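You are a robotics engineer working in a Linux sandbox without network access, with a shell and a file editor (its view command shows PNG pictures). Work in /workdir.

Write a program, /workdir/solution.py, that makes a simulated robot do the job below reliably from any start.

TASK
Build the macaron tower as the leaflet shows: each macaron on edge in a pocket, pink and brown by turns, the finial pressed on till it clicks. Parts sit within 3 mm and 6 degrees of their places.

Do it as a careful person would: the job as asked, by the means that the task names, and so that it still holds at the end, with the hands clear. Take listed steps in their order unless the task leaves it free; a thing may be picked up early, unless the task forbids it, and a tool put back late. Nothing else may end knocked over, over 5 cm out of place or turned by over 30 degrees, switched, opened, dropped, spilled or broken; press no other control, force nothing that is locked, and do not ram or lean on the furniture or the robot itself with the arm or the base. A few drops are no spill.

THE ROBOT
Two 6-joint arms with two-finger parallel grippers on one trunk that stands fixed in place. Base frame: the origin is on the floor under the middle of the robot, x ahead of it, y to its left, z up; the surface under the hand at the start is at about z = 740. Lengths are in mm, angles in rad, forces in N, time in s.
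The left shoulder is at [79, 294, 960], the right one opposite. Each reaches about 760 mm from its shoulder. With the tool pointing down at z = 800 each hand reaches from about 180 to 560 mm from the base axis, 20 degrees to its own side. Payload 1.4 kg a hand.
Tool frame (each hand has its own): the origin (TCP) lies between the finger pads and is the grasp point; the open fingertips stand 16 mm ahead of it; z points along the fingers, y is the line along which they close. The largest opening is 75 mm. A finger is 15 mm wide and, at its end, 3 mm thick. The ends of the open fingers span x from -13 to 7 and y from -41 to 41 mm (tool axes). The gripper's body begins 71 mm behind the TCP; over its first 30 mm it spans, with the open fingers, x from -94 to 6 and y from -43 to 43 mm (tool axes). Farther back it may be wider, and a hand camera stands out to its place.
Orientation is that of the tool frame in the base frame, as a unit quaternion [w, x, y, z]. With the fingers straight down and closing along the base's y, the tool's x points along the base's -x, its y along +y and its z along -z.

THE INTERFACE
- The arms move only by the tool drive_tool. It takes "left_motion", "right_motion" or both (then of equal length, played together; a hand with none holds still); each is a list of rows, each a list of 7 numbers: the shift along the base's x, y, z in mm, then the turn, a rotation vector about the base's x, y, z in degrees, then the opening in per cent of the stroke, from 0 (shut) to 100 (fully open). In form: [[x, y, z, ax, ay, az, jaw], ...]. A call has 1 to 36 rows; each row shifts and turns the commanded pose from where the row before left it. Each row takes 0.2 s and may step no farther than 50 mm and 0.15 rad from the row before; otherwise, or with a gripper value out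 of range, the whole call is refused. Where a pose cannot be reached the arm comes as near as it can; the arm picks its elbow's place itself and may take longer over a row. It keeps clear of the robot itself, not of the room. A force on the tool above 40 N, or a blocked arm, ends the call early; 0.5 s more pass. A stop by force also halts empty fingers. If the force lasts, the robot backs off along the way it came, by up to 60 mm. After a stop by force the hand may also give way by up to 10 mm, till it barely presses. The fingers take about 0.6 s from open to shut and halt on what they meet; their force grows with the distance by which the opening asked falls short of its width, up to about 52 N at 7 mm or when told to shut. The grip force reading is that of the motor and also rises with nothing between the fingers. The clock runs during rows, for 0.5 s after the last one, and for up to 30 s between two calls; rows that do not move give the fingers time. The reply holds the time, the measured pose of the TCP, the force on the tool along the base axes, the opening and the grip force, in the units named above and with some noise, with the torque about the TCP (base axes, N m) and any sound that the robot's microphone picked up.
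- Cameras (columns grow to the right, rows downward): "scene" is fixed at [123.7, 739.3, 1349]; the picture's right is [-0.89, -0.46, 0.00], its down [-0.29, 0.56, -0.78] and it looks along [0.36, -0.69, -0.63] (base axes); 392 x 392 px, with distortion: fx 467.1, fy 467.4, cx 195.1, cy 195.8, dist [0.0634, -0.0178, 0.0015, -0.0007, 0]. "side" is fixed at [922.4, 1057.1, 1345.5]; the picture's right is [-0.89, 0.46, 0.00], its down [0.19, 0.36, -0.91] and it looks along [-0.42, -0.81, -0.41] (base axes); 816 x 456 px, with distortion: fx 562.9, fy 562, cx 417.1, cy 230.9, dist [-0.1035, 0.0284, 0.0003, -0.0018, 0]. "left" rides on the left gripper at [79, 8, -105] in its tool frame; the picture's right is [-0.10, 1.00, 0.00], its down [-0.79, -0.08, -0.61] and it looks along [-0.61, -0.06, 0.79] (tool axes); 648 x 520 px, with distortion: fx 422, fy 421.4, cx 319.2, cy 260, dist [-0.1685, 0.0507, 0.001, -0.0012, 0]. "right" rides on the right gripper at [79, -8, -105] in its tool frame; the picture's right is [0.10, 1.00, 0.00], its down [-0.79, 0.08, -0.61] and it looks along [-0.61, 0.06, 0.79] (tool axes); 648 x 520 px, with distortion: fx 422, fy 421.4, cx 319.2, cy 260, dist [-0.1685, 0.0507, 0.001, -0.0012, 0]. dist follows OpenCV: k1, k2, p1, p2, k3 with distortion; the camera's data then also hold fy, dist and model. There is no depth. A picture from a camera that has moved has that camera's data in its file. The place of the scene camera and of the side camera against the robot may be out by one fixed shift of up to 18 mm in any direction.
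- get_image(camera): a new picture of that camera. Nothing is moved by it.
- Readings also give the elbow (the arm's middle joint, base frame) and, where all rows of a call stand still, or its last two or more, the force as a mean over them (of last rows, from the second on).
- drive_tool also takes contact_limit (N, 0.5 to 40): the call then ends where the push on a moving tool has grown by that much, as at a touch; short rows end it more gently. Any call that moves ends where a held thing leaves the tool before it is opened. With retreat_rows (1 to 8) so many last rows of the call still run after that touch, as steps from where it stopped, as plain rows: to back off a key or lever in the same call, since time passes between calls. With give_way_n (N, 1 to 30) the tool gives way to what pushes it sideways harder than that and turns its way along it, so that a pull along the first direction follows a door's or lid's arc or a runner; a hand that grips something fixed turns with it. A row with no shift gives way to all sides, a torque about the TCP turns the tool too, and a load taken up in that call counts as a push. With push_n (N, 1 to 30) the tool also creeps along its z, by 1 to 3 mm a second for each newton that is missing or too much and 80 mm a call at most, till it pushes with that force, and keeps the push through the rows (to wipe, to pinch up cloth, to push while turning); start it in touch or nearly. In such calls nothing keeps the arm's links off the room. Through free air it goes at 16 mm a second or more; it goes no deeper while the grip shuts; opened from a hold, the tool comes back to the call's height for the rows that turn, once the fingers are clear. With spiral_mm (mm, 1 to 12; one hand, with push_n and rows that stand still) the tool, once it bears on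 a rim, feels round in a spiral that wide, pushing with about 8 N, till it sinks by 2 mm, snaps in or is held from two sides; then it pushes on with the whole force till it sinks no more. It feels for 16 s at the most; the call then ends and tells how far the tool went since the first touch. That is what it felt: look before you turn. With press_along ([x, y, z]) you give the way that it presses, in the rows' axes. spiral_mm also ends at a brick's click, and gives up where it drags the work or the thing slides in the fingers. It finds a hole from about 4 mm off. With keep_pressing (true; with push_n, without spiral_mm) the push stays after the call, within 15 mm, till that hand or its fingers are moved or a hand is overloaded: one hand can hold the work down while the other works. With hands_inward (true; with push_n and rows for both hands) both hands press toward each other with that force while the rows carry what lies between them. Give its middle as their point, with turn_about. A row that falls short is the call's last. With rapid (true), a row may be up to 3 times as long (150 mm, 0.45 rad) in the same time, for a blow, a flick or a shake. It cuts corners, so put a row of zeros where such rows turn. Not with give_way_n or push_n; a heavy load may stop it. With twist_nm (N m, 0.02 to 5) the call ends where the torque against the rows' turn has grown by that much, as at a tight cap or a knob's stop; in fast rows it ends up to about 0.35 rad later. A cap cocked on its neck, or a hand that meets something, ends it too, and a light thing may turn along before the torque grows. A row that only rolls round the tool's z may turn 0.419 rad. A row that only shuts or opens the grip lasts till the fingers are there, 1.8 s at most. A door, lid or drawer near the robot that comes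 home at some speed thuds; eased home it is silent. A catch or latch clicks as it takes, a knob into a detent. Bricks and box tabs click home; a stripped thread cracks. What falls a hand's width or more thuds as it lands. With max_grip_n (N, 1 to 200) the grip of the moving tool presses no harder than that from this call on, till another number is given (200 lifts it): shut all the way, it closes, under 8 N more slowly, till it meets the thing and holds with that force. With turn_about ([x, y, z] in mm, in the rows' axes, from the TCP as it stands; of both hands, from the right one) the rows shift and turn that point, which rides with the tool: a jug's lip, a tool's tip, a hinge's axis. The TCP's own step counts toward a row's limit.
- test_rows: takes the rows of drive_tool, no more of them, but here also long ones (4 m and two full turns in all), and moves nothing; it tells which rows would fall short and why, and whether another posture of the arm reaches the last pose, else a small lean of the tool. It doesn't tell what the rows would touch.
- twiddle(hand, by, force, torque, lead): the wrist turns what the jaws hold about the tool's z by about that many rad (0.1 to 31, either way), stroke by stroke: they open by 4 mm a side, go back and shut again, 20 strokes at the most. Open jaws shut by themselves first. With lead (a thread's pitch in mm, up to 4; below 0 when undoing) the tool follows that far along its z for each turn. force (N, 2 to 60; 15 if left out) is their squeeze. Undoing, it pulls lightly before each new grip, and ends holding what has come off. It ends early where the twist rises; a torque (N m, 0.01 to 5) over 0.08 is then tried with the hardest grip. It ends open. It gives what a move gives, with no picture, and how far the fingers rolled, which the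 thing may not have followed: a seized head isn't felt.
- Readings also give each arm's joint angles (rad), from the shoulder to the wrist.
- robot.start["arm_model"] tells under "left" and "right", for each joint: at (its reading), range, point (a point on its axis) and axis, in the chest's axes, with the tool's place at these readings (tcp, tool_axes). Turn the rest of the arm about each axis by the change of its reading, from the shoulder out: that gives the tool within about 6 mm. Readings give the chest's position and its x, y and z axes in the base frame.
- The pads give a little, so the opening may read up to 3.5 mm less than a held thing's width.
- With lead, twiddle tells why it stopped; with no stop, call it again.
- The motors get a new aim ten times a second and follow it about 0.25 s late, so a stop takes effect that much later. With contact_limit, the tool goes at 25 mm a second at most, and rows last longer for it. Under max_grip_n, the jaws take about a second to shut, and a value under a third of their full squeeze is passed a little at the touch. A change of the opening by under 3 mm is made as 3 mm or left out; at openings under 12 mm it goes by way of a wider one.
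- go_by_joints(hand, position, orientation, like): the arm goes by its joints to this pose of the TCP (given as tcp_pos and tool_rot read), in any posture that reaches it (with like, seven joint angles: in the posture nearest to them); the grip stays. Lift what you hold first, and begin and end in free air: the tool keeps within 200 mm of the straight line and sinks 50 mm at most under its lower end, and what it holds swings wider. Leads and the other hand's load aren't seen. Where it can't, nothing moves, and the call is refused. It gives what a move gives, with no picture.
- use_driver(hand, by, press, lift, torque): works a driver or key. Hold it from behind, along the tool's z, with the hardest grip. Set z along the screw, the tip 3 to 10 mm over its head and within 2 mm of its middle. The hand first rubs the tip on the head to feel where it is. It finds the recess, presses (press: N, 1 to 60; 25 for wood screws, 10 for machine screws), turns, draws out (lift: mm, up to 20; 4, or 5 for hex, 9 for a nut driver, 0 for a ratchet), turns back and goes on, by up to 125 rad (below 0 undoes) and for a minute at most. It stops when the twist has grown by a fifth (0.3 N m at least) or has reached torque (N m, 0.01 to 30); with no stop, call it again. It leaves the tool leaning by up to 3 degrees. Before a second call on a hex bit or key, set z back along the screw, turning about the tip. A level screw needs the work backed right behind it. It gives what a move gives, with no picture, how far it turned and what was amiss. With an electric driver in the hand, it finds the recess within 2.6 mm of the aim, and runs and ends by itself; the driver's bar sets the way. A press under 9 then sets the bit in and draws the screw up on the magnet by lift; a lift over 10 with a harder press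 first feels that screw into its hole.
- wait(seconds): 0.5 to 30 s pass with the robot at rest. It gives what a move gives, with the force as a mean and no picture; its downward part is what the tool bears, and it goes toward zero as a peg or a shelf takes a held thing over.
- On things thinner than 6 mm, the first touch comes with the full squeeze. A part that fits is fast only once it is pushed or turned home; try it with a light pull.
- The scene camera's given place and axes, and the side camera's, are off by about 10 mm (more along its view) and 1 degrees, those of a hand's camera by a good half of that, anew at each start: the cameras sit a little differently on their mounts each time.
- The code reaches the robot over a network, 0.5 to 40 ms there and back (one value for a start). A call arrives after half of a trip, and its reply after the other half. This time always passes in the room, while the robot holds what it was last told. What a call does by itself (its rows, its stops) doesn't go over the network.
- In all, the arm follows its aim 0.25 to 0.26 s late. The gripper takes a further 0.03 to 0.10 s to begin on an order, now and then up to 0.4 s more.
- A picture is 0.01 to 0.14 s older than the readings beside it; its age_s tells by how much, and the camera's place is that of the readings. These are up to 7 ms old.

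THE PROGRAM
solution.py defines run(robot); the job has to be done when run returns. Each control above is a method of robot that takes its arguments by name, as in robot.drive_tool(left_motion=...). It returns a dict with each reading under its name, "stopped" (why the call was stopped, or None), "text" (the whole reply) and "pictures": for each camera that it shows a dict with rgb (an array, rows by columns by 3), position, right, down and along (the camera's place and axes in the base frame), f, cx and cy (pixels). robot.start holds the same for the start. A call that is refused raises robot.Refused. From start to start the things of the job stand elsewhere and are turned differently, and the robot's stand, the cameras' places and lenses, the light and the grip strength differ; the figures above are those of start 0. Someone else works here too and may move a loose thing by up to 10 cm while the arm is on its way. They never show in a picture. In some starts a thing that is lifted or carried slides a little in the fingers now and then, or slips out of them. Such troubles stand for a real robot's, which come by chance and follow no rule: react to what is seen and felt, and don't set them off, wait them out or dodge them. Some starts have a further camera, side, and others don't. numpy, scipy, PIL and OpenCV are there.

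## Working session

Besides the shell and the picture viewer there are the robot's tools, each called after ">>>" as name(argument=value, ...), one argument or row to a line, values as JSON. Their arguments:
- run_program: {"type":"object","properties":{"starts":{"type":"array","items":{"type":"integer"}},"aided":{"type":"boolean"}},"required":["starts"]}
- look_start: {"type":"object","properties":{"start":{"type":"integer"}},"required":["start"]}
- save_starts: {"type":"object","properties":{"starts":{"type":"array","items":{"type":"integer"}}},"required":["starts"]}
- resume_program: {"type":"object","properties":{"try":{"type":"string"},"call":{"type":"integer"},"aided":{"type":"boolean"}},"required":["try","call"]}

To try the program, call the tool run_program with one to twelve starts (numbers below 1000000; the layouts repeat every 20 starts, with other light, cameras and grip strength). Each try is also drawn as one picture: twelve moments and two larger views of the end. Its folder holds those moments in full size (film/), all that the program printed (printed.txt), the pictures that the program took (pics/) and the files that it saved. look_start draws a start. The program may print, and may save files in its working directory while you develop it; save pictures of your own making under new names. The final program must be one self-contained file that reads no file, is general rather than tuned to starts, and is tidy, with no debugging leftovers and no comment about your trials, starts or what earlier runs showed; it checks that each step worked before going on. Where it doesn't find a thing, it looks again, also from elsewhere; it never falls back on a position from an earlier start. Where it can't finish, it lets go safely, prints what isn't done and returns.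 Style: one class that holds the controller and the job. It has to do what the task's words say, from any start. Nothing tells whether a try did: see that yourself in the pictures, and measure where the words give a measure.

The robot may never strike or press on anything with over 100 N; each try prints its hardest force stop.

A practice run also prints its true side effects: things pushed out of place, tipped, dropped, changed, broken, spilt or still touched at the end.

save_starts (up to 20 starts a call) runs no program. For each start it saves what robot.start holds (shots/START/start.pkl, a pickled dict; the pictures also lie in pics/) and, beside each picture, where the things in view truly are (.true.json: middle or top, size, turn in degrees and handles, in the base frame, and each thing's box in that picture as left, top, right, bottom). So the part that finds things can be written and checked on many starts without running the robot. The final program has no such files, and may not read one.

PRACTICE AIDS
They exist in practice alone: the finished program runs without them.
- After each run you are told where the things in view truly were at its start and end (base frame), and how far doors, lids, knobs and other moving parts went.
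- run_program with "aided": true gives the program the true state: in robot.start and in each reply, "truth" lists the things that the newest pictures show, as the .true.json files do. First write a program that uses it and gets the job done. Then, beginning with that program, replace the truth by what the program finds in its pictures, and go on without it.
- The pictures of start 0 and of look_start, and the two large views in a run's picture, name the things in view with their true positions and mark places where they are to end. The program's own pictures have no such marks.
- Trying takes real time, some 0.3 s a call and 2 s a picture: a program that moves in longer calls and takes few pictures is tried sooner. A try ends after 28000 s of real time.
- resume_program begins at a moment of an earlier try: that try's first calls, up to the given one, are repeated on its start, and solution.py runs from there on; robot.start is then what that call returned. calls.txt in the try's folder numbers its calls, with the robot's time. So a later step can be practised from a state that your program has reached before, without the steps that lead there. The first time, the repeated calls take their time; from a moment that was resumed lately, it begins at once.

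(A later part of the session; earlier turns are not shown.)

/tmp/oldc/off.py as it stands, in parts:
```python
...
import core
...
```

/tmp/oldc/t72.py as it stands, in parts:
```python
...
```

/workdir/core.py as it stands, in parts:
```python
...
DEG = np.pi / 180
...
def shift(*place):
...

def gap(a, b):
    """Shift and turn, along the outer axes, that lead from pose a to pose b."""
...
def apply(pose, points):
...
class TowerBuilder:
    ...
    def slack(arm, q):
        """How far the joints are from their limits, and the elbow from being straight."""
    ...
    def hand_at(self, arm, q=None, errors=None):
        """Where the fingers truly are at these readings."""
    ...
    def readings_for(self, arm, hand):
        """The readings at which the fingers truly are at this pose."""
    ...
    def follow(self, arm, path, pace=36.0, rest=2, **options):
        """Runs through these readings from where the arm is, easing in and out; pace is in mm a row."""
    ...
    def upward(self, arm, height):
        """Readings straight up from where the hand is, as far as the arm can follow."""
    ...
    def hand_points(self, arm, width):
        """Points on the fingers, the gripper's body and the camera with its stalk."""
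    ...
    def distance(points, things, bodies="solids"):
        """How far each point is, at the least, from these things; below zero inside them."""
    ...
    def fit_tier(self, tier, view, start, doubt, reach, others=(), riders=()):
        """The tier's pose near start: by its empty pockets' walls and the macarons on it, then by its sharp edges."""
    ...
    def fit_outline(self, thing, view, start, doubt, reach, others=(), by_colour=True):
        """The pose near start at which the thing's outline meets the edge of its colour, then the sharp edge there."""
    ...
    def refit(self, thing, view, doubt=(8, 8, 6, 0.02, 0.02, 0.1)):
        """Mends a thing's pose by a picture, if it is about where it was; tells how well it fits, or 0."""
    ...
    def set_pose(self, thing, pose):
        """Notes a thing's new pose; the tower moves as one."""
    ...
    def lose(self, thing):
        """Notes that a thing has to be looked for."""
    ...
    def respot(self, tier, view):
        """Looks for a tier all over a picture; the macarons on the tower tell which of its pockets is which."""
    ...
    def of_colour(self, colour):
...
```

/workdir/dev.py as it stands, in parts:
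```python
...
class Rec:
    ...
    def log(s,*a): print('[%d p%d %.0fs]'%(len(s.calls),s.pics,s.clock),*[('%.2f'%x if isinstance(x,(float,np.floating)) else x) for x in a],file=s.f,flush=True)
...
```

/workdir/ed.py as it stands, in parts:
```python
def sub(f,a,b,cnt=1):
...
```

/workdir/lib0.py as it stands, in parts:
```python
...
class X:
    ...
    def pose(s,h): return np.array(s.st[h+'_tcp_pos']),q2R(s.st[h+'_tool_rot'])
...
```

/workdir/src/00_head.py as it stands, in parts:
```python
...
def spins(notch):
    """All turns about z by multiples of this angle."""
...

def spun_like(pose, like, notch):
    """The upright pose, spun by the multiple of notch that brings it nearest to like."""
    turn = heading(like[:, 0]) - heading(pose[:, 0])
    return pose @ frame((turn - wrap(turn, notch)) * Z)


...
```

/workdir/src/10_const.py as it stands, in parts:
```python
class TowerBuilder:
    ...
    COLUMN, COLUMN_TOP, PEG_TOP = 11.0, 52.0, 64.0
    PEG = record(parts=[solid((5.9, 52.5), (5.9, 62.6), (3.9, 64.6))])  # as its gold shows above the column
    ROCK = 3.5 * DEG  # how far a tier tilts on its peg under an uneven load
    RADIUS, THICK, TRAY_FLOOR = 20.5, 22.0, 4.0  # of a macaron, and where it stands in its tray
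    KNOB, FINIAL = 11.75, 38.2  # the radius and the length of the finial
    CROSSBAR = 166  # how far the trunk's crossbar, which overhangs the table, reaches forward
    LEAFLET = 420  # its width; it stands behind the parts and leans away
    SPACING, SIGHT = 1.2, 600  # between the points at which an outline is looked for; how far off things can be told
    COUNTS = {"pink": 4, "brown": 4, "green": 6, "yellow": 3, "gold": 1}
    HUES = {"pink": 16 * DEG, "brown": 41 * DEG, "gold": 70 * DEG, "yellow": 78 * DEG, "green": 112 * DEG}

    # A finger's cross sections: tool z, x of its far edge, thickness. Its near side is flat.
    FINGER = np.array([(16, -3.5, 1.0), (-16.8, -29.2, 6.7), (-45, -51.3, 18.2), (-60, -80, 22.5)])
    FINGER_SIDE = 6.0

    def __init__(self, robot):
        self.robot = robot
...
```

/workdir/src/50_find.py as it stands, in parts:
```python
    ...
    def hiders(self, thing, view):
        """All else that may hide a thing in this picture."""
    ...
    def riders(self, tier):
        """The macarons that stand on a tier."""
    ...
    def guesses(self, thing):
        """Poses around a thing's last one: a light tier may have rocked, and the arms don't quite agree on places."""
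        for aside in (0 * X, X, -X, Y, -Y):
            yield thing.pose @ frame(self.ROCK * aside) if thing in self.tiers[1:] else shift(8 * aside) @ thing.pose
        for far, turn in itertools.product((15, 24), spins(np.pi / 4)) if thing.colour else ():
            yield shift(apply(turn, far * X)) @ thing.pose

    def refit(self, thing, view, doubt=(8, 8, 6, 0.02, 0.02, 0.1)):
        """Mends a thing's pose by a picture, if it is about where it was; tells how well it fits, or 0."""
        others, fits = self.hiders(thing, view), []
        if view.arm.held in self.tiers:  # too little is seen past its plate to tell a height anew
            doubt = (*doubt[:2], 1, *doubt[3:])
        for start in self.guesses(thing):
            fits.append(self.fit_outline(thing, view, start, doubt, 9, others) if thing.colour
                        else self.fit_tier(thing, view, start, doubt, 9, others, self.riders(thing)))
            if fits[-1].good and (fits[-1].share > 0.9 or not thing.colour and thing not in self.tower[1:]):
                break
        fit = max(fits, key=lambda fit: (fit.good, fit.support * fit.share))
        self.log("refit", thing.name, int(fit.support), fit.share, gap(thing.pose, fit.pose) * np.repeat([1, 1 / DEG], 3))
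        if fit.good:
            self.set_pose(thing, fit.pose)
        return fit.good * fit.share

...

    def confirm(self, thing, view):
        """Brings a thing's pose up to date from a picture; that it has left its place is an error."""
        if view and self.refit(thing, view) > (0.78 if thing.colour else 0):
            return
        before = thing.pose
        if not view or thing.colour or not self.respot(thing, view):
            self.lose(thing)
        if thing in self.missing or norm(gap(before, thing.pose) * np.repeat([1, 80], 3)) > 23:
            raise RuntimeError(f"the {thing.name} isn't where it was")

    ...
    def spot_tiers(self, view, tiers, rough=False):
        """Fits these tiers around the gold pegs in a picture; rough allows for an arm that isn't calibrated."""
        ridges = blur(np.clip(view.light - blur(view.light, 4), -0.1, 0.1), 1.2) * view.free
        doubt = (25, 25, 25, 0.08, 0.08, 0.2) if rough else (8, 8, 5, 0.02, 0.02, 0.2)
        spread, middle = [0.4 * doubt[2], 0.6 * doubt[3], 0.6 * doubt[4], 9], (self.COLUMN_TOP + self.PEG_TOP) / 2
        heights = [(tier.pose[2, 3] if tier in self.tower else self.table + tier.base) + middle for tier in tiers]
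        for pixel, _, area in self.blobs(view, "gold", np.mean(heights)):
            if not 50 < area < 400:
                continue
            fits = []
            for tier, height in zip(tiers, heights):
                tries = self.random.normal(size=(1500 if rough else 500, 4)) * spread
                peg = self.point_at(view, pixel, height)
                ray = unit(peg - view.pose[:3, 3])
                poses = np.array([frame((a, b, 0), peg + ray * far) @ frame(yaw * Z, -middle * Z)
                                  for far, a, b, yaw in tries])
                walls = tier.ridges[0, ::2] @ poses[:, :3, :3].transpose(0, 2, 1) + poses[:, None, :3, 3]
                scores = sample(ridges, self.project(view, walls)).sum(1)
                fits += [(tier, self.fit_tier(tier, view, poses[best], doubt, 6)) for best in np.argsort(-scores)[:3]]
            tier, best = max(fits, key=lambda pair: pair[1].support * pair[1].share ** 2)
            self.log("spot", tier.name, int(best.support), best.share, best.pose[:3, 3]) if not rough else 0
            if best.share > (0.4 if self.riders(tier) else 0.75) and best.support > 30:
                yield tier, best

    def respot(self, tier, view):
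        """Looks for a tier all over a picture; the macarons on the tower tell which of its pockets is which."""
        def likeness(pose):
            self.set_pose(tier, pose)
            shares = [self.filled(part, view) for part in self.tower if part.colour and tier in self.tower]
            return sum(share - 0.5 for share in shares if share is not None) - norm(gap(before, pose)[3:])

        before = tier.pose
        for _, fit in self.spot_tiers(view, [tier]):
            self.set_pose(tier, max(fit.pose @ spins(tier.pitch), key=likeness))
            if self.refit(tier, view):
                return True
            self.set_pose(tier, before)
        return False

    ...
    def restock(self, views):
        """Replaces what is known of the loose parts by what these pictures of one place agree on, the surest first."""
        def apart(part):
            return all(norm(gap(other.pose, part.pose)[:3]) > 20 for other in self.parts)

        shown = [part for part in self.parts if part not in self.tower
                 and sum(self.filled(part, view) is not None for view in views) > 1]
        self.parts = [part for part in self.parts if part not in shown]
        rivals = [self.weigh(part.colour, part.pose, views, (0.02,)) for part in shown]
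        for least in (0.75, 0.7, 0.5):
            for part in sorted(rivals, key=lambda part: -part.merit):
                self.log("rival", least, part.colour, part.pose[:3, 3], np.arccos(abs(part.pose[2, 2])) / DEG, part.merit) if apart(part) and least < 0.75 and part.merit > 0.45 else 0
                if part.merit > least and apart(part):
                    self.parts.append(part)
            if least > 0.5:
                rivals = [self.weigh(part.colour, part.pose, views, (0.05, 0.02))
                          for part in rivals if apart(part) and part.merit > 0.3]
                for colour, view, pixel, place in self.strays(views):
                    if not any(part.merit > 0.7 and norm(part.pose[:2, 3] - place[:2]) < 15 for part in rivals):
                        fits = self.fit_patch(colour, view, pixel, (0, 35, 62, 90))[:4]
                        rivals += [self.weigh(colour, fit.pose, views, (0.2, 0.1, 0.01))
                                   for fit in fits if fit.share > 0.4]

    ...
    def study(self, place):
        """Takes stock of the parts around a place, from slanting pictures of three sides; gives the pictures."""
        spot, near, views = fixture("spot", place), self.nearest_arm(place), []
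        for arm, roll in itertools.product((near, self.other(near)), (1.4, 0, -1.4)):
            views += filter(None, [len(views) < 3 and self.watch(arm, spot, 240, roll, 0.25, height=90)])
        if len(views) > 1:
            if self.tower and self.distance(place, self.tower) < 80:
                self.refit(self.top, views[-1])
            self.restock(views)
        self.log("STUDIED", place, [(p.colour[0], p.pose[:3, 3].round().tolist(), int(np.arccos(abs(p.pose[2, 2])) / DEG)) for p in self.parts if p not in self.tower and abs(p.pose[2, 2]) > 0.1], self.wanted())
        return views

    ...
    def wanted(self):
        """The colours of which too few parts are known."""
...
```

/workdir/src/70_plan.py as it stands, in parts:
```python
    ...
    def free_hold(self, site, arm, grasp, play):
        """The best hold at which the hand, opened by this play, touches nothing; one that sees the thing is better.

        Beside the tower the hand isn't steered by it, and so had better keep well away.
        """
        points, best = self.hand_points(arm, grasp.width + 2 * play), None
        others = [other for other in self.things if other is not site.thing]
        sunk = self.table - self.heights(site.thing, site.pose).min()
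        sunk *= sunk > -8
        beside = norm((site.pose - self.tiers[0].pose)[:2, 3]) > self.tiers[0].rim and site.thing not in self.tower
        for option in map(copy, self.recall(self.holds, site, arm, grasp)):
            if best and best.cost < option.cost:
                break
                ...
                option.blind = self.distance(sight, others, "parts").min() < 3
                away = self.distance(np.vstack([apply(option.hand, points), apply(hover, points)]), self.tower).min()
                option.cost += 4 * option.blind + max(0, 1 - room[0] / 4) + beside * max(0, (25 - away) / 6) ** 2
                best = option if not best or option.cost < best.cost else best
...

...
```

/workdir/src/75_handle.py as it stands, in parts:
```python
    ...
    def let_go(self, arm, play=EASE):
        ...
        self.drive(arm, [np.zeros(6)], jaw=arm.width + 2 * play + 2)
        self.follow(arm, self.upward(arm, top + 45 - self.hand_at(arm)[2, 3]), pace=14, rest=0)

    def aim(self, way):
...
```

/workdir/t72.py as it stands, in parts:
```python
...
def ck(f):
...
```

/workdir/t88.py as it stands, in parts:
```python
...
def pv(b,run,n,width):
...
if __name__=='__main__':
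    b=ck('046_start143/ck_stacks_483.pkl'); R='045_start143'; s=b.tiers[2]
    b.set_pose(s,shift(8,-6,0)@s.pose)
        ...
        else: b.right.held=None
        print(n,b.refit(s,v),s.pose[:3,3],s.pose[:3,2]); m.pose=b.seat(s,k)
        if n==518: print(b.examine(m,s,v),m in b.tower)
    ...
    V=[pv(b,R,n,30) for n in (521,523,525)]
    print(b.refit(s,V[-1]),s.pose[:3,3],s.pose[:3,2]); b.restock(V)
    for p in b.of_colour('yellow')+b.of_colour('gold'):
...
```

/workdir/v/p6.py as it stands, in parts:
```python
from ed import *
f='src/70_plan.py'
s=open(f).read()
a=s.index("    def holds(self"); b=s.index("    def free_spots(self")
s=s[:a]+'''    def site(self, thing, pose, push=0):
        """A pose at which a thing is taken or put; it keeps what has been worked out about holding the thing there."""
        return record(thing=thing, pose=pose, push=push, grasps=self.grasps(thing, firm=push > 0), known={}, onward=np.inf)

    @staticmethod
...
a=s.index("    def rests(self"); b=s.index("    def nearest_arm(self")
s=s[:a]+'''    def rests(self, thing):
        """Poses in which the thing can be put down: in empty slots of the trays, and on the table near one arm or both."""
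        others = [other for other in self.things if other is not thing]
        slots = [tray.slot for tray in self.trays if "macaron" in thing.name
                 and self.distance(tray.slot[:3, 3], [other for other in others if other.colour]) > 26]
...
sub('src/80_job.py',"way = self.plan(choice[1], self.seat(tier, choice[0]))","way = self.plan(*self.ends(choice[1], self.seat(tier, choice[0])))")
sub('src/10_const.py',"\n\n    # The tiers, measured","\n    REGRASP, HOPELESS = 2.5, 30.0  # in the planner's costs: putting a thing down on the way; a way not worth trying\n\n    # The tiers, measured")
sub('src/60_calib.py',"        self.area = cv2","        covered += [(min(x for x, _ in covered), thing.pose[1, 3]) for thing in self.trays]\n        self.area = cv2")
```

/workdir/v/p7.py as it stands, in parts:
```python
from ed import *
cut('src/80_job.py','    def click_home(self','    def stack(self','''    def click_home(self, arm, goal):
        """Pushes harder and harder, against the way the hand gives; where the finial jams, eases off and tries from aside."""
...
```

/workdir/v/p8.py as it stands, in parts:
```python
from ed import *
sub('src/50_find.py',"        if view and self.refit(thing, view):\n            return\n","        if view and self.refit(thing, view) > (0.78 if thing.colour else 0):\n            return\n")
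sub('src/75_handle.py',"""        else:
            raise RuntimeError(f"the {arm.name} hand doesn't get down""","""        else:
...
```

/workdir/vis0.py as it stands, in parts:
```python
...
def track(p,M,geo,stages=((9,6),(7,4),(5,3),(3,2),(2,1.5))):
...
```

```bash
cd /workdir && cat > t89.py <<'E'
import re,glob,numpy as np,collections
np.set_printoptions(precision=1,suppress=True,linewidth=200)
big=[];resp=[];ph=[];untold=[];nst=0
for f in sorted(glob.glob('runs/0[34]*/log.txt')):
    run=f.split('/')[1]
    if int(run[:3])<39 : continue
    L=open(f).read().split('\n')
    for i,l in enumerate(L):
        m=re.match(r'\[(\d+) .*?\] refit (\w+) tier (\d+) ([\d.]+) \[(.*)\]',l)
        if m:
            g=np.array(m[5].split(),float); sup,sh=int(m[3]),float(m[4])
            if sup>22 and sh>0.55: big.append(np.linalg.norm(g[:2]))
            elif i+1<len(L) and ' spot ' in L[i+1]:
                j=i+1
                while ' spot ' in L[j]: j+=1
                resp.append((run,m[1],m[2],sup,sh,L[j][:110]))
        if 'STUDIED' in l:
            nst+=1
            if "('g'" in l or 'gold' in l: ph.append((run,l[:200]))
        if "doesn't stand" in l: untold.append((run,L[i-2][:130] if 'RESULT' in L[i-1] else '',L[i-1][:130]))
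big=np.array(big); print(len(big),np.percentile(big,[50,90,99,99.8,100]))
for r in resp: print(*r)
print(nst)
for r in ph: print(*r)
for r in untold: print(*r)
E
python3 t89.py
```

```text
3431 [ 1.1  3.1  5.4  7.7 12.3]
039_start83 51 large 11 0.08 [51 p23 123s] refit large tier 92 1.00 [-0.   -0.    0.01 -0.    0.   -0.  ]
039_start86 417 small 20 1.0 [419 p97 728s] refit small tier 55 1.00 [-0.05  0.01  0.1  -0.12  0.04 -0.07]
042_start100 71 large 14 0.16 [71 p26 174s] refit large tier 77 0.97 [ 0.    0.01 -0.01  0.    0.01 -0.  ]
042_start101 395 small 7 0.85 [397 p92 721s] refit small tier 54 0.98 [ 0.1   0.01 -0.11  0.   -0.08  0.02]
042_start102 70 large 48 0.35 [70 p26 159s] refit large tier 128 0.96 [ 0.    0.    0.01 -0.   -0.01  0.  ]
042_start102 256 large 55 0.3 [256 p68 507s] TROUBLE the large tier isn't where it was
042_start102 696 small 15 0.94 [696 p155 1228s] TROUBLE the small tier isn't where it was
042_start103 51 large 18 0.13 [51 p23 126s] refit large tier 88 1.00 [-0.   -0.   -0.    0.01 -0.   -0.  ]
042_start107 438 small 19 0.95 [438 p98 743s] TROUBLE the small tier isn't where it was
042_start108 490 small 12 0.98 [490 p102 764s] TROUBLE the small tier isn't where it was
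043_start120 297 medium 18 0.15 [297 p77 652s] refit medium tier 121 1.00 [ 0.02  0.01 -0.02  0.01 -0.01  0.01]
043_start122 73 large 43 0.24 [73 p26 166s] refit large tier 178 0.91 [ 0.   -0.01  0.01  0.   -0.   -0.  ]
56
039_start72 [343 p81 609s] STUDIED [ 229.61 -205.14  761.5 ] [('g', [158.0, -216.0, 753.0], 1)] []
039_start72 [349 p84 628s] STUDIED [ 157.54 -216.27  753.  ] [('g', [157.0, -215.0, 754.0], 2)] []
039_start72 [366 p88 682s] STUDIED [ 211.96 -156.58  774.38] [('g', [157.0, -215.0, 754.0], 2)] []
039_start72 [372 p91 709s] STUDIED [ 157.4  -215.35  754.44] [('g', [158.0, -216.0, 754.0], 1)] []
039_start72 [399 p98 800s] STUDIED [ 158.26 -215.67  754.41] [('g', [157.0, -215.0, 754.0], 5), ('b', [143.0, 132.0, 770.0], 62)] []
039_start72 [406 p101 830s] STUDIED [143.32 132.45 770.29] [('g', [157.0, -215.0, 754.0], 5)] []
039_start72 [412 p104 868s] STUDIED [ 157.43 -214.77  753.8 ] [('g', [158.0, -216.0, 753.0], 41)] []
039_start72 [418 p107 904s] STUDIED [ 157.5  -216.45  752.94] [('g', [158.0, -215.0, 755.0], 4)] []
039_start72 [424 p110 940s] STUDIED [ 157.78 -215.49  754.69] [('g', [158.0, -215.0, 753.0], 2), ('b', [144.0, 135.0, 767.0], 62)] []
039_start72 [431 p113 971s] STUDIED [143.56 135.04 767.33] [('g', [158.0, -215.0, 753.0], 2)] []
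039_start72 [437 p116 1010s] STUDIED [ 157.85 -215.28  753.47] [('g', [159.0, -216.0, 755.0], 2), ('b', [144.0, 139.0, 770.0], 62)] []
039_start72 [444 p119 1044s] STUDIED [144.39 138.65 770.04] [('g', [159.0, -216.0, 755.0], 2)] []
039_start72 [450 p122 1082s] STUDIED [ 158.6  -216.06  754.7 ] [('g', [158.0, -216.0, 754.0], 2)] []
039_start72 [456 p125 1118s] STUDIED [ 157.88 -216.    753.73] [('g', [158.0, -216.0, 755.0], 2)] []
039_start73 [367 p85 656s] STUDIED [ 347.22 -408.84  761.33] [('g', [337.0, -428.0, 765.0], 22)] []
043_start118 [68 p28 166s] STUDIED [288.45 211.69 765.44] [('g', [441.0, -276.0, 753.0], 74)] []
043_start120 [92 p32 215s] STUDIED [387.25 352.12 766.76] [('y', [400.0, 558.0, 766.0], 33), ('y', [380.0, 546.0, 776.0], 44), ('g', [398.0, 519.0, 754.0], 77)] []
044_start128 [151 p43 300s] STUDIED [381.03 156.08 788.5 ] [('g', [442.0, -173.0, 761.0], 65)] ['yellow']
044_start128 [157 p46 344s] STUDIED [409.74  20.62 759.2 ] [('g', [442.0, -173.0, 761.0], 65)] ['green']
044_start128 [478 p104 848s] STUDIED [350.07 -59.52 761.2 ] [('g', [404.0, -103.0, 765.0], 14), ('y', [443.0, -76.0, 767.0], 45)] []
044_start128 [484 p107 877s] STUDIED [ 403.86 -103.12  765.38] [('y', [445.0, -78.0, 766.0], 45), ('g', [405.0, -105.0, 765.0], 13)] []
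046_start143 [168 p48 363s] STUDIED [392.49 414.35 764.83] [('g', [399.0, 607.0, 766.0], 74), ('g', [578.0, 591.0, 749.0], 75)] []
046_start143 [445 p106 831s] STUDIED [424.35 149.04 845.29] [('g', [399.0, 607.0, 766.0], 74), ('g', [578.0, 591.0, 749.0], 75)] []
046_start143 [561 p134 1084s] STUDIED [398.9  606.6  765.74] [('g', [578.0, 591.0, 749.0], 75), ('g', [405.0, 559.0, 747.0], 81)] []
039_start75  [164 p44 306s] examine brown macaron [(64, 0.65), (39, 0.37), (44, 0.42)]
042_start102  [183 p48 335s] examine brown macaron [(67, 0.69), (42, 0.4), (40, 0.37)]
042_start109 [80 p28 174s] examine pink macaron [(90, 0.95), (23, 0.32), (62, 0.6)] [80 p28 174s] RESULT [-4.18  2.01  2.52] [-17.11  13.7 ]
043_start116  [121 p36 233s] examine brown macaron [(67, 0.68), (44, 0.42), (45, 0.45)]
043_start122  [186 p48 340s] examine brown macaron [(65, 0.66), (42, 0.41), (54, 0.52)]
044_start128  [145 p40 288s] examine brown macaron [(63, 0.64), (48, 0.47), (52, 0.48)]
```

```bash
cd /workdir && export OMP_NUM_THREADS=1 && cat > t90.py <<'E'
import time
from t88 import *
b=ck('046_start143/ck_stacks_483.pkl'); R='045_start143'; s=b.tiers[2]
b.parts=[p for p in b.parts if p.pose[1,3]<500]
b.set_pose(s,shift(8,-6,0)@s.pose)
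b.log=lambda *a:0
b.respot(s,pv(b,R,474,42)); keep=s.pose.copy()
m=sorted(b.of_colour('yellow'),key=lambda p:p.pose[1,3])[1]; b.lose(m)
for n,w in ((521,30),(523,30),(525,30),(528,69),(530,69),(532,69),(534,69),(538,52),(543,40),(545,40),(547,40),(549,40),(552,69),(569,52),(571,52),(574,50),(578,52),(586,0),(599,0),(603,0),(612,0),(623,69)):
    v=pv(b,R,n,w); b.set_pose(s,keep); t=time.time(); L=[]
    b.log=lambda *a:L.append((a[0],a[2],round(float(a[3]),2)))
    r=b.refit(s,v); r2=r or b.respot(s,v)
    print(n,v.arm.name,round(float(r),2),bool(r2),gap(keep,s.pose)*np.repeat([1,1/DEG],3),'%.1fs'%(time.time()-t),L[-3:])
E
python3 t90.py
```

```text
521 left 0.0 False [-0.  0.  0.  0.  0.  0.] 0.6s [('spot', 16, 0.22), ('spot', 38, 0.47), ('spot', 29, 0.35)]
523 left 0.0 False [0. 0. 0. 0. 0. 0.] 0.6s [('spot', 33, 0.3), ('spot', 23, 0.31), ('spot', 31, 0.3)]
525 left 0.0 False [-0.  0.  0.  0.  0.  0.] 0.4s [('refit', 21, 0.19), ('spot', 29, 0.3), ('spot', 42, 0.47)]
528 left 0.0 False [0. 0. 0. 0. 0. 0.] 0.5s [('spot', 27, 0.28), ('spot', 31, 0.31), ('spot', 17, 0.19)]
530 left 0.0 False [-0.  0.  0.  0.  0.  0.] 0.7s [('spot', 28, 0.32), ('spot', 35, 0.34), ('spot', 30, 0.28)]
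532 left 0.0 False [0. 0. 0. 0. 0. 0.] 0.5s [('spot', 41, 0.37), ('spot', 33, 0.32), ('spot', 36, 0.39)]
534 left 0.0 True [15.18 -0.66 -0.69 -0.22 -0.26 -0.27] 0.9s [('spot', 39, 0.47), ('spot', 80, 0.83), ('refit', 82, 0.89)]
538 left 0.0 False [-0.  0.  0.  0.  0.  0.] 0.5s [('spot', 33, 0.33), ('spot', 30, 0.27), ('spot', 34, 0.35)]
543 left 0.0 False [-0.  0.  0.  0.  0.  0.] 0.5s [('spot', 28, 0.24), ('spot', 74, 0.72), ('spot', 36, 0.35)]
545 left 0.0 False [0. 0. 0. 0. 0. 0.] 0.6s [('spot', 31, 0.4), ('spot', 32, 0.36), ('spot', 25, 0.27)]
547 left 0.0 False [-0.  0.  0.  0.  0.  0.] 0.5s [('spot', 40, 0.38), ('spot', 42, 0.39), ('spot', 29, 0.29)]
549 left 0.0 True [14.47 -1.18 -0.83 -0.22 -0.21  1.87] 0.9s [('spot', 33, 0.4), ('spot', 85, 0.83), ('refit', 91, 0.84)]
552 left 0.0 False [0. 0. 0. 0. 0. 0.] 0.5s [('spot', 35, 0.32), ('spot', 15, 0.19), ('spot', 19, 0.26)]
569 left 0.0 False [-0.  0.  0.  0.  0.  0.] 0.5s [('spot', 23, 0.29), ('spot', 41, 0.36), ('spot', 22, 0.27)]
571 left 0.0 False [0. 0. 0. 0. 0. 0.] 0.6s [('spot', 35, 0.39), ('spot', 23, 0.41), ('spot', 45, 0.52)]
574 right 0.93 True [10.89 -1.28  0.    0.21 -0.    1.59] 0.3s [('refit', 97, 0.93)]
578 left 0.0 False [-0. -0. -0.  0.  0.  0.] 0.3s [('refit', 22, 0.21), ('spot', 36, 0.33)]
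586 left 0.0 False [-0.  0.  0.  0.  0.  0.] 0.6s [('spot', 30, 0.27), ('spot', 37, 0.35), ('spot', 26, 0.29)]
599 right 0.77 True [10.18 -2.77 -0.03 -0.12  2.58  4.27] 0.3s [('refit', 79, 0.77)]
603 right 0.0 False [ 0. -0.  0.  0.  0.  0.] 0.3s [('refit', 13, 0.5), ('spot', 39, 0.34), ('spot', 19, 0.27)]
612 right 0.0 False [-0. -0.  0.  0.  0.  0.] 0.2s [('refit', 6, 0.4), ('spot', 33, 0.48), ('spot', 47, 0.42)]
623 left 0.0 False [0. 0. 0. 0. 0. 0.] 0.4s [('spot', 28, 0.27), ('spot', 32, 0.34), ('spot', 19, 0.24)]
```

```bash
cd /workdir && export OMP_NUM_THREADS=1 && python3 - <<'E'
import cv2,numpy as np
ims=[cv2.imread('runs/045_start143/film/'+f) for f in ('08_617s.png','09_876s.png','10_979s.png','11_1129s.png')]
print(ims[0].shape)
out=[]
for i in ims:
    c=cv2.resize(i[130:250,115:235],None,fx=4,fy=4,interpolation=cv2.INTER_CUBIC)
    for k in range(0,480,80): cv2.line(c,(k,0),(k,480),(0,255,255),1); cv2.line(c,(0,k),(480,k),(0,255,255),1)
    out.append(c)
cv2.imwrite('v/a.jpg',np.hstack(out))
E
cat > t91.py <<'E'
from t88 import *
b=ck('046_start143/ck_stacks_483.pkl'); R='045_start143'; s=b.tiers[2]; b.log=lambda *a:0
for n in (507,511,518):
    v=pv(b,R,n,40); h=b.hand_at(b.right); print(n,h[:3,3],h[:3,2],h[:3,0],b.right.q)
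    for p in b.of_colour('yellow'):
        f=b.fit_outline(p,v,p.pose,(8,8,.3,.02,.02,.1),9); print('   ',f.good,f.pose[:3,3])
E
python3 t91.py
```

```text
(400, 640, 3)
507 [444.54  73.38 950.53] [ 0.68 -0.27 -0.68] [ 0.63 -0.25  0.73] [ 1.06  0.9   0.98  1.05  2.36 -1.75]
    True [460.72 -72.66 764.84]
    False [ 469.2  -145.35  764.84]
    True [ 462.11 -202.1   766.08]
511 [444.43  76.72 922.87] [ 0.71 -0.28 -0.65] [ 0.6  -0.24  0.76] [ 1.07  0.94  1.04  0.95  2.4  -1.74]
    True [459.82 -71.73 764.9 ]
    False [ 461.62 -146.7   764.84]
    True [ 461.14 -200.9   766.04]
518 [445.69  72.64 925.65] [ 0.68 -0.29 -0.67] [ 0.57 -0.36  0.74] [ 1.06  0.97  0.95  1.03  2.38 -1.61]
    True [461.29 -73.54 764.9 ]
    False [ 466.07 -139.42  764.82]
    True [ 462.04 -202.73  766.06]
```

View /workdir/v/a.jpg

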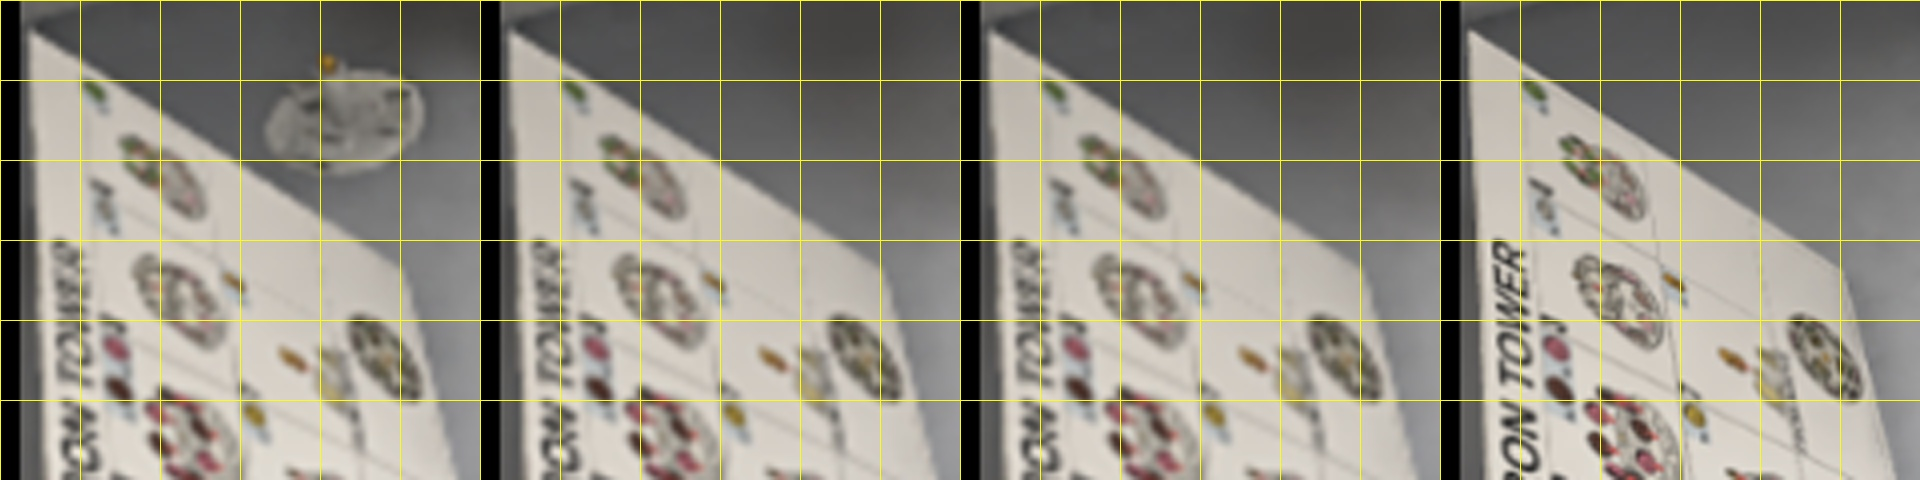

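```bash
cd /workdir && export OMP_NUM_THREADS=1 && python3 - <<'E'
import cv2,numpy as np
ims=[cv2.imread('runs/045_start143/film/'+f) for f in ('08_617s.png','09_876s.png','10_979s.png','11_1129s.png')]
out=[]
for i in ims:
    c=cv2.resize(i[125:245,240:360],None,fx=4,fy=4,interpolation=cv2.INTER_CUBIC)
    for k in range(0,480,80): cv2.line(c,(k,0),(k,480),(0,255,255),1); cv2.line(c,(0,k),(480,k),(0,255,255),1)
    out.append(c)
cv2.imwrite('v/a.jpg',np.hstack(out))
E
cat > t91.py <<'E'
from t88 import *
b=ck('046_start143/ck_stacks_483.pkl'); R='045_start143'; s=b.tiers[2]; b.log=lambda *a:0
a=b.right; print(a.limits.T)
b.set_pose(s,shift(8,-6,0)@s.pose); b.respot(s,pv(b,R,474,42))
b.set_pose(s,shift(-3,2,0)@s.pose)
v=pv(b,R,511,40); h=b.hand_at(a)
for dz in range(-14,50,7):
    q=b.readings_for(a,shift(0,0,dz)@h); P=b.hand_points(a,41); W=apply(b.hand_at(a,q),P); d=b.distance(W,[s]); print(dz,q,round(b.slack(a,q),2),d.min().round(1),P[d.argmin()])
print('peg top in hand',apply(inv(shift(0,0,-14)@h),apply(s.pose,(0,0,64))))
E
python3 t91.py
```

```text
[[-2.58 -1.54  0.03 -1.54  0.03 -2.06]
 [ 3.02  2.06  3.05  1.54  3.11  2.06]]
-14 [ 1.07  0.95  1.07  0.91  2.4  -1.74] 0.26 0.3 [-70.56  20.5  -55.07]
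-7 [ 1.07  0.94  1.06  0.93  2.4  -1.74] 0.25 7.0 [-80.    20.5  -60.53]
0 [ 1.07  0.94  1.04  0.95  2.4  -1.74] 0.25 8.4 [-23.61  20.5  -22.27]
7 [ 1.07  0.93  1.02  0.98  2.4  -1.74] 0.24 8.4 [-29.2  20.5 -16.8]
14 [ 1.07  0.93  1.    1.    2.4  -1.74] 0.23 8.5 [-29.2  20.5 -16.8]
21 [ 1.07  0.92  0.98  1.02  2.4  -1.74] 0.22 8.5 [-29.2  20.5 -16.8]
28 [ 1.07  0.92  0.96  1.05  2.4  -1.74] 0.21 8.5 [-29.2  20.5 -16.8]
35 [ 1.07  0.92  0.94  1.07  2.4  -1.74] 0.2 13.1 [-24.92  20.5  -11.33]
42 [ 1.07  0.92  0.91  1.1   2.4  -1.74] 0.18 13.5 [-29.2  20.5 -16.8]
49 [ 1.07  0.92  0.89  1.13  2.4  -1.74] 0.17 15.3 [-24.92  20.5  -11.33]
peg top in hand [  5.84   0.93 -48.95]
```

View /workdir/v/a.jpg

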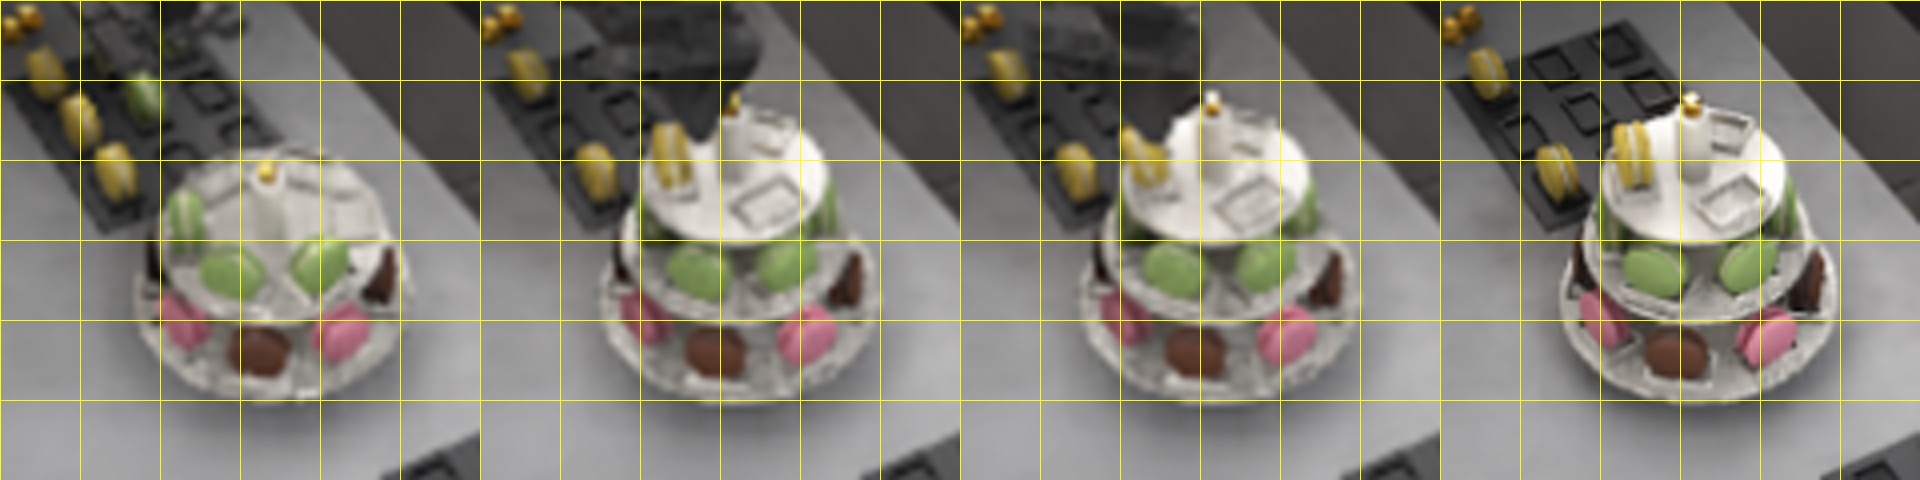

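```bash
cd /workdir && export OMP_NUM_THREADS=1 && cat > t92.py <<'E'
import glob,sys
from t72 import *
out=[]
for f in sorted(glob.glob('runs/04[34]*/ck_*.pkl')):
    tag=f.split('/')[-1].split('_')[1]
    if tag not in('large','medium','small','stackm','stacks','crown'): continue
    b=ck(f[5:]); w=b.way; P=b.hand_points(w.arm,w.grasp.width+6); heel=P[norm(P[:,[0,2]],axis=1)>70]
    tw=[t for t in b.tower if t is not w.thing]
    out.append((tag,b.distance(apply(w.put.hand,heel),tw).min(),np.arccos(-w.put.hand[2,2])/DEG))
for tag in ('large','medium','small','stackm','stacks','crown'):
    print(tag,np.sort([o[1] for o in out if o[0]==tag]).round(0),np.max([o[2] for o in out if o[0]==tag]).round())
E
python3 t92.py
```

```text
large [ 8.  9. 19. 20. 24. 27. 34. 34. 35. 35. 37. 37. 37. 37. 37. 37. 37. 38. 38. 39. 39. 40. 40. 67.] 19.0
medium [15. 16. 24. 28. 31. 32. 33. 33. 33. 33. 33. 33. 33. 33. 33. 33. 34. 34. 34. 34. 34. 55. 58.] 19.0
small [21. 30. 30. 30. 30. 30. 31. 31. 31. 31. 31. 31. 32. 32. 32. 32. 33. 33. 35. 35. 35. 38. 41.] 38.0
stackm [ 65.  74.  74.  74.  74.  74.  74.  82.  82.  82.  82.  82.  82.  82.  82.  82.  82.  82.  82.  82.  82.  82. 100. 100.] 23.0
stacks [ 65.  65.  65.  74.  74.  74.  74.  74.  74.  74.  74.  82.  82.  82.  82.  83.  89.  96.  97.  98. 100. 101. 101.] 38.0
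crown [56. 56. 56. 56. 56. 56. 56. 56. 56. 56. 65. 65. 69. 71. 71. 71. 71. 71. 71. 71. 71. 76. 76.] 25.0
```

```bash
cd /workdir && export OMP_NUM_THREADS=1 && cp -r src old/src_045 && python3 - <<'E'
from ed import *
f='src/50_find.py'
sub(f,'''        for far, turn in itertools.product((15, 24), spins(np.pi / 4)) if thing.colour else ():
            yield shift(apply(turn, far * X)) @ thing.pose
''','''        yield from around(thing.pose) if thing.colour else ()
''')
sub(f,'''        before = tier.pose
        for _, fit in self.spot_tiers(view, [tier]):
            self.set_pose(tier, max(''','''        before, others, riders = tier.pose, self.hiders(tier, view), self.riders(tier)
        nudged = [self.fit_tier(tier, view, start, self.DOUBT, 9, others, riders) for start in around(before)]
        nudged = sorted((fit for fit in nudged if fit.share > 0.65 and fit.support > 45), key=lambda fit: -fit.support)
        for fit in [fit for _, fit in self.spot_tiers(view, [tier])] + nudged[:1]:
            self.set_pose(tier, max(''')
sub(f,'"""Looks for a tier all over a picture; the macarons on the tower tell which of its pockets is which."""',
 '"""Looks for a tier by its peg and around its last place; its macarons tell which of its pockets is which."""')
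sub(f,'def refit(self, thing, view, doubt=(8, 8, 6, 0.02, 0.02, 0.1)):','def refit(self, thing, view, doubt=DOUBT):')
sub(f,'''            if best.share > (0.4 if self.riders(tier) else 0.75) and''','''            if best.share > (0.4 if tier in self.tower and not rough else 0.75) and''')
sub(f,'''            if self.tower and self.distance(place, self.tower) < 80:
                self.refit(self.top, views[-1])
''','''            for view in views if self.tower and self.distance(place, self.tower) < 80 else ():
                self.track(self.top, view)
''')
sub(f,'''    def confirm(self, thing, view):''','''    def track(self, tier, view):
        """Follows a tier in a picture, though it may have been pushed; false if the picture doesn't tell."""
        return self.refit(tier, view) or self.respot(tier, view)

    def confirm(self, thing, view):''')
sub(f,'''                if part.merit > least and apart(part):
''','''                if part.merit > (least if part.colour in self.wanted() else 0.75) and apart(part):
''')
sub('src/10_const.py','''    COUNTS =''','''    DOUBT = (8, 8, 6, 0.02, 0.02, 0.1)  # how far a thing usually is shifted and turned from where it was last seen
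    COUNTS =''')
sub('src/00_head.py','''def spun_like(''','''def around(pose):
    """The pose, shifted by a little and by some more to all sides."""
    return [shift(apply(turn, far * X)) @ pose for far in (15, 24) for turn in spins(np.pi / 4)]


def spun_like(''')
f='src/70_plan.py'
sub(f,'''        Beside the tower the hand isn't steered by it, and so had better keep well away.
''','''        The hand keeps its heel off the tower; beside it, where it isn't steered by it, all of it keeps well away.
''')
sub(f,'''        for option in map(copy,''','''        wary, margin = (points, 25) if beside else (points[norm(points[:, ::2], axis=1) > 70], 11)
        for option in map(copy,''')
sub(f,'''np.vstack([apply(option.hand, points), apply(hover, points)]), self.tower).min()''','''np.vstack([apply(option.hand, wary), apply(hover, wary)]), self.tower).min()''')
sub(f,'''+ beside * max(0, (25 - away) / 6) ** 2''','''+ 17 * max(0, 1 - away / margin) ** 2''')
f='src/75_handle.py'
sub(f,'''        self.follow(arm, self.upward(arm, top + 45 - self.hand_at(arm)[2, 3]), pace=14, rest=0)
''','''        for _ in range(2):
            if self.hand_at(arm)[2, 3] < top + 22:
                self.follow(arm, self.upward(arm, top + 45 - self.hand_at(arm)[2, 3]), pace=14, rest=0)
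''')
sub('src/80_job.py','''        self.refit(tier, view)
        if not self.examine''','''        self.track(tier, view)
        if not self.examine''')
E
./go.sh && python3 t90.py && python3 t88.py | tail -22
```

```text
521 left 0.0 True [14.24 -2.82  0.53 -0.41 -0.17 -0.42] 2.1s [('spot', 26, 0.32), ('refit', 43, 0.55), ('refit', 86, 0.92)]
523 left 0.0 True [14.62 -0.95 -0.05 -0.32 -0.07 -0.43] 2.0s [('spot', 24, 0.32), ('spot', 31, 0.3), ('refit', 93, 0.89)]
525 left 0.0 True [15.33 -1.13 -0.33 -0.22 -0.18 -0.38] 2.1s [('spot', 41, 0.47), ('refit', 41, 0.47), ('refit', 82, 0.91)]
528 left 0.0 True [13.12 -2.01 -0.57 -0.   -0.07 -0.28] 1.5s [('spot', 31, 0.3), ('spot', 23, 0.26), ('refit', 80, 0.87)]
530 left 0.0 True [14.05 -2.68  0.07 -0.23 -0.05 -0.35] 1.7s [('spot', 37, 0.35), ('spot', 27, 0.26), ('refit', 105, 0.93)]
532 left 0.0 True [14.72 -1.22  0.14 -0.3  -0.15 -0.37] 2.3s [('spot', 37, 0.4), ('refit', 40, 0.43), ('refit', 84, 0.81)]
534 left 0.0 True [15.18 -0.66 -0.68 -0.22 -0.26 -0.27] 1.9s [('spot', 83, 0.85), ('spot', 23, 0.24), ('refit', 82, 0.89)]
538 left 0.0 False [0. 0. 0. 0. 0. 0.] 1.7s [('spot', 27, 0.25), ('spot', 34, 0.34), ('refit', 37, 0.41)]
543 left 0.0 True [14.91 -0.8  -1.8  -0.19 -0.49  1.87] 1.7s [('spot', 74, 0.71), ('spot', 34, 0.33), ('refit', 73, 0.77)]
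545 left 0.0 True [13.81 -2.43 -0.   -0.16 -0.09  1.68] 1.7s [('spot', 30, 0.33), ('spot', 23, 0.26), ('refit', 85, 0.9)]
547 left 0.0 True [14.03 -1.11  0.38 -0.28 -0.15  1.76] 2.3s [('spot', 31, 0.31), ('refit', 48, 0.45), ('refit', 85, 0.81)]
549 left 0.0 True [14.47 -1.18 -0.83 -0.22 -0.21  1.87] 1.9s [('spot', 86, 0.83), ('spot', 29, 0.3), ('refit', 91, 0.84)]
552 left 0.0 False [ 0. -0. -0.  0.  0.  0.] 1.7s [('spot', 18, 0.25), ('refit', 45, 0.51), ('refit', 37, 0.47)]
569 left 0.0 True [ 14.29  -2.4    0.63   0.84   0.27 121.69] 1.8s [('spot', 37, 0.35), ('spot', 22, 0.27), ('refit', 70, 0.77)]
571 left 0.0 True [ 14.01  -3.66   0.64   0.52   0.41 121.59] 2.7s [('refit', 40, 0.45), ('refit', 40, 0.42), ('refit', 91, 0.92)]
574 right 0.93 True [10.89 -1.28  0.    0.21 -0.    1.59] 0.2s [('refit', 97, 0.93)]
578 left 0.0 True [ 13.14  -3.53  -0.49   0.79   0.11 121.32] 1.5s [('refit', 22, 0.21), ('spot', 39, 0.35), ('refit', 97, 0.94)]
586 left 0.0 True [ 14.86  -2.56   0.47   0.35   0.22 121.59] 1.9s [('spot', 25, 0.24), ('spot', 25, 0.28), ('refit', 75, 0.76)]
599 right 0.77 True [10.18 -2.77 -0.03 -0.12  2.58  4.27] 0.3s [('refit', 79, 0.77)]
603 right 0.0 False [-0. -0.  0.  0.  0.  0.] 0.7s [('refit', 13, 0.5), ('spot', 38, 0.33), ('spot', 20, 0.29)]
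612 right 0.0 False [-0. -0.  0.  0.  0.  0.] 1.3s [('spot', 53, 0.48), ('refit', 30, 0.56), ('refit', 51, 0.46)]
623 left 0.0 True [15.37 -1.72 -0.05 -0.04 -0.2   1.89] 1.7s [('spot', 22, 0.26), ('refit', 45, 0.48), ('refit', 66, 0.74)]
held yellow macaron 15 0.2059777 [ 7.92 -0.12  3.53  0.01  0.5  -0.2 ] 40
held yellow macaron 20 0.5714286 [-6.47  0.01 -1.91 -0.02 -1.38 -0.07] 40
refit small tier 37 0.67104775 [-1.79 -2.53 -2.38 -2.68  0.47  0.49]
511 0.67104775 [412.03  87.61 882.9 ] [0.01 0.01 1.  ]
refit small tier 14 0.22272255 [-1.1  -3.21  3.28  3.37 -1.84 -1.72]
518 0.0 [412.03  87.61 882.9 ] [0.01 0.01 1.  ]
examine yellow macaron [(69, 0.72), (49, 0.47), (41, 0.47)]
False False
refit small tier 18 0.16547053 [ 1.71 -5.15 -1.93  0.92  2.51  1.53]
0.0 [412.03  87.61 882.9 ] [0.01 0.01 1.  ]
rival 0.7 yellow [468.3   69.77 901.61] 60.46258420189817 0.5941206856169915
rival 0.7 gold [469.94  71.36 897.53] 83.1695217690487 0.49273686500111963
rival 0.7 gold [447.84  63.23 915.42] 64.26885315384706 0.45921680201654846
rival 0.5 yellow [468.3   69.77 901.61] 60.46258420189817 0.5941206856169915
rival 0.5 gold [445.39  67.12 922.22] 33.76496765912989 0.5061334784214313
rival 0.5 gold [446.02  64.02 917.83] 63.64791099309842 0.4604446611154392
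yellow [ 469.87 -212.47  764.27] 0.8768472906403941 [ 143.01 -257.96  121.97] [-0.5  21.01]
yellow [467.28 -75.46 766.82] 0.7531413151667669 [ 138.45 -130.84   70.95] [-0.15 20.71]
yellow [468.3   69.77 901.61] 0.5941206856169915 [ 1.5   2.94 19.86] [-28.82  22.04]
gold [ 462.86 -293.84  748.44] 92.02367 [160.13 326.89 160.54] [-0.6  14.45]
gold [398.9  606.6  765.74] 0.5872924468096565 [130.03 -71.7  476.86] [-14.59  49.54]
gold [577.57 590.99 749.04] 0.5787747789929797 [ 145.17 -245.75  432.99] [ 13.35 -28.92]
```

```bash
cd /workdir && export OMP_NUM_THREADS=1 && sed -e 's/print(n,b.refit(s,v)/print(n,(b.track if n==518 else b.refit)(s,v)/' -e 's/print(b.refit(s,V\[-1\])/print([b.track(s,v) for v in V]/' -e "s/b.set_pose(s,shift(8,-6,0)@s.pose)/b.set_pose(s,shift(8,-6,0)@s.pose); b.parts=[p for p in b.parts if p.pose[1,3]<500]/" t88.py > t93.py && python3 t93.py | grep -v "^held\|^spot" | tail -22
```

```text
refit small tier 43 0.550481 [ 2.92  0.51 -3.46 -1.83  3.48 -1.2 ]
refit small tier 86 0.91571736 [-0.02 -0.    0.04 -0.07 -0.07 -0.03]
True [429.66  83.27 881.62] [0.01 0.01 1.  ] -21.77199547579039
refit small tier 48 0.8287376 [-1.6   4.04  4.19  1.85 -0.39  0.09]
507 0.8287376 [413.83  90.14 885.28] [ 0.   -0.03  1.  ]
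refit small tier 37 0.67104775 [-1.79 -2.53 -2.38 -2.68  0.47  0.49]
511 0.67104775 [412.03  87.61 882.9 ] [0.01 0.01 1.  ]
refit small tier 14 0.22272255 [-1.1  -3.21  3.28  3.37 -1.84 -1.72]
refit small tier 63 0.87057006 [ 1.17 -1.44  1.11 -1.28 -1.21 -0.59]
518 True [426.23  83.4  883.5 ] [-0.02  0.01  1.  ]
examine yellow macaron [(98, 1.0), (26, 0.26), (66, 0.67)]
RESULT [-3.12  1.18 -0.96] [2.16 3.14]
True True
refit small tier 87 0.9261016 [ 3.5  -0.1  -1.97  0.2   1.57  1.22]
refit small tier 93 0.87124103 [ 0.34  1.82 -0.47 -0.02  0.08 -0.04]
refit small tier 80 0.90408814 [ 0.69 -0.14 -0.29  0.17 -0.04  0.06]
[np.float32(0.9261016), np.float32(0.87124103), np.float32(0.90408814)] [430.76  84.98 880.77] [0.01 0.   1.  ]
rival 0.7 yellow [467.01  69.79 901.25] 89.77205720459618 0.8218623481781376
yellow [ 469.87 -212.47  764.27] 0.8768472906403941 [138.   257.79 113.7 ] [-0.24 34.89]
yellow [467.28 -75.46 766.82] 0.7531413151667669 [ 134.9  -134.85   54.75] [ 0.1  21.61]
yellow [467.01  69.79 901.25] 0.8218623481781376 [-0.12 -0.81  0.22] [-0. -2.]
gold [ 462.86 -293.84  748.44] 92.02367 [154.2  317.33 169.5 ] [-0.12 13.52]
```

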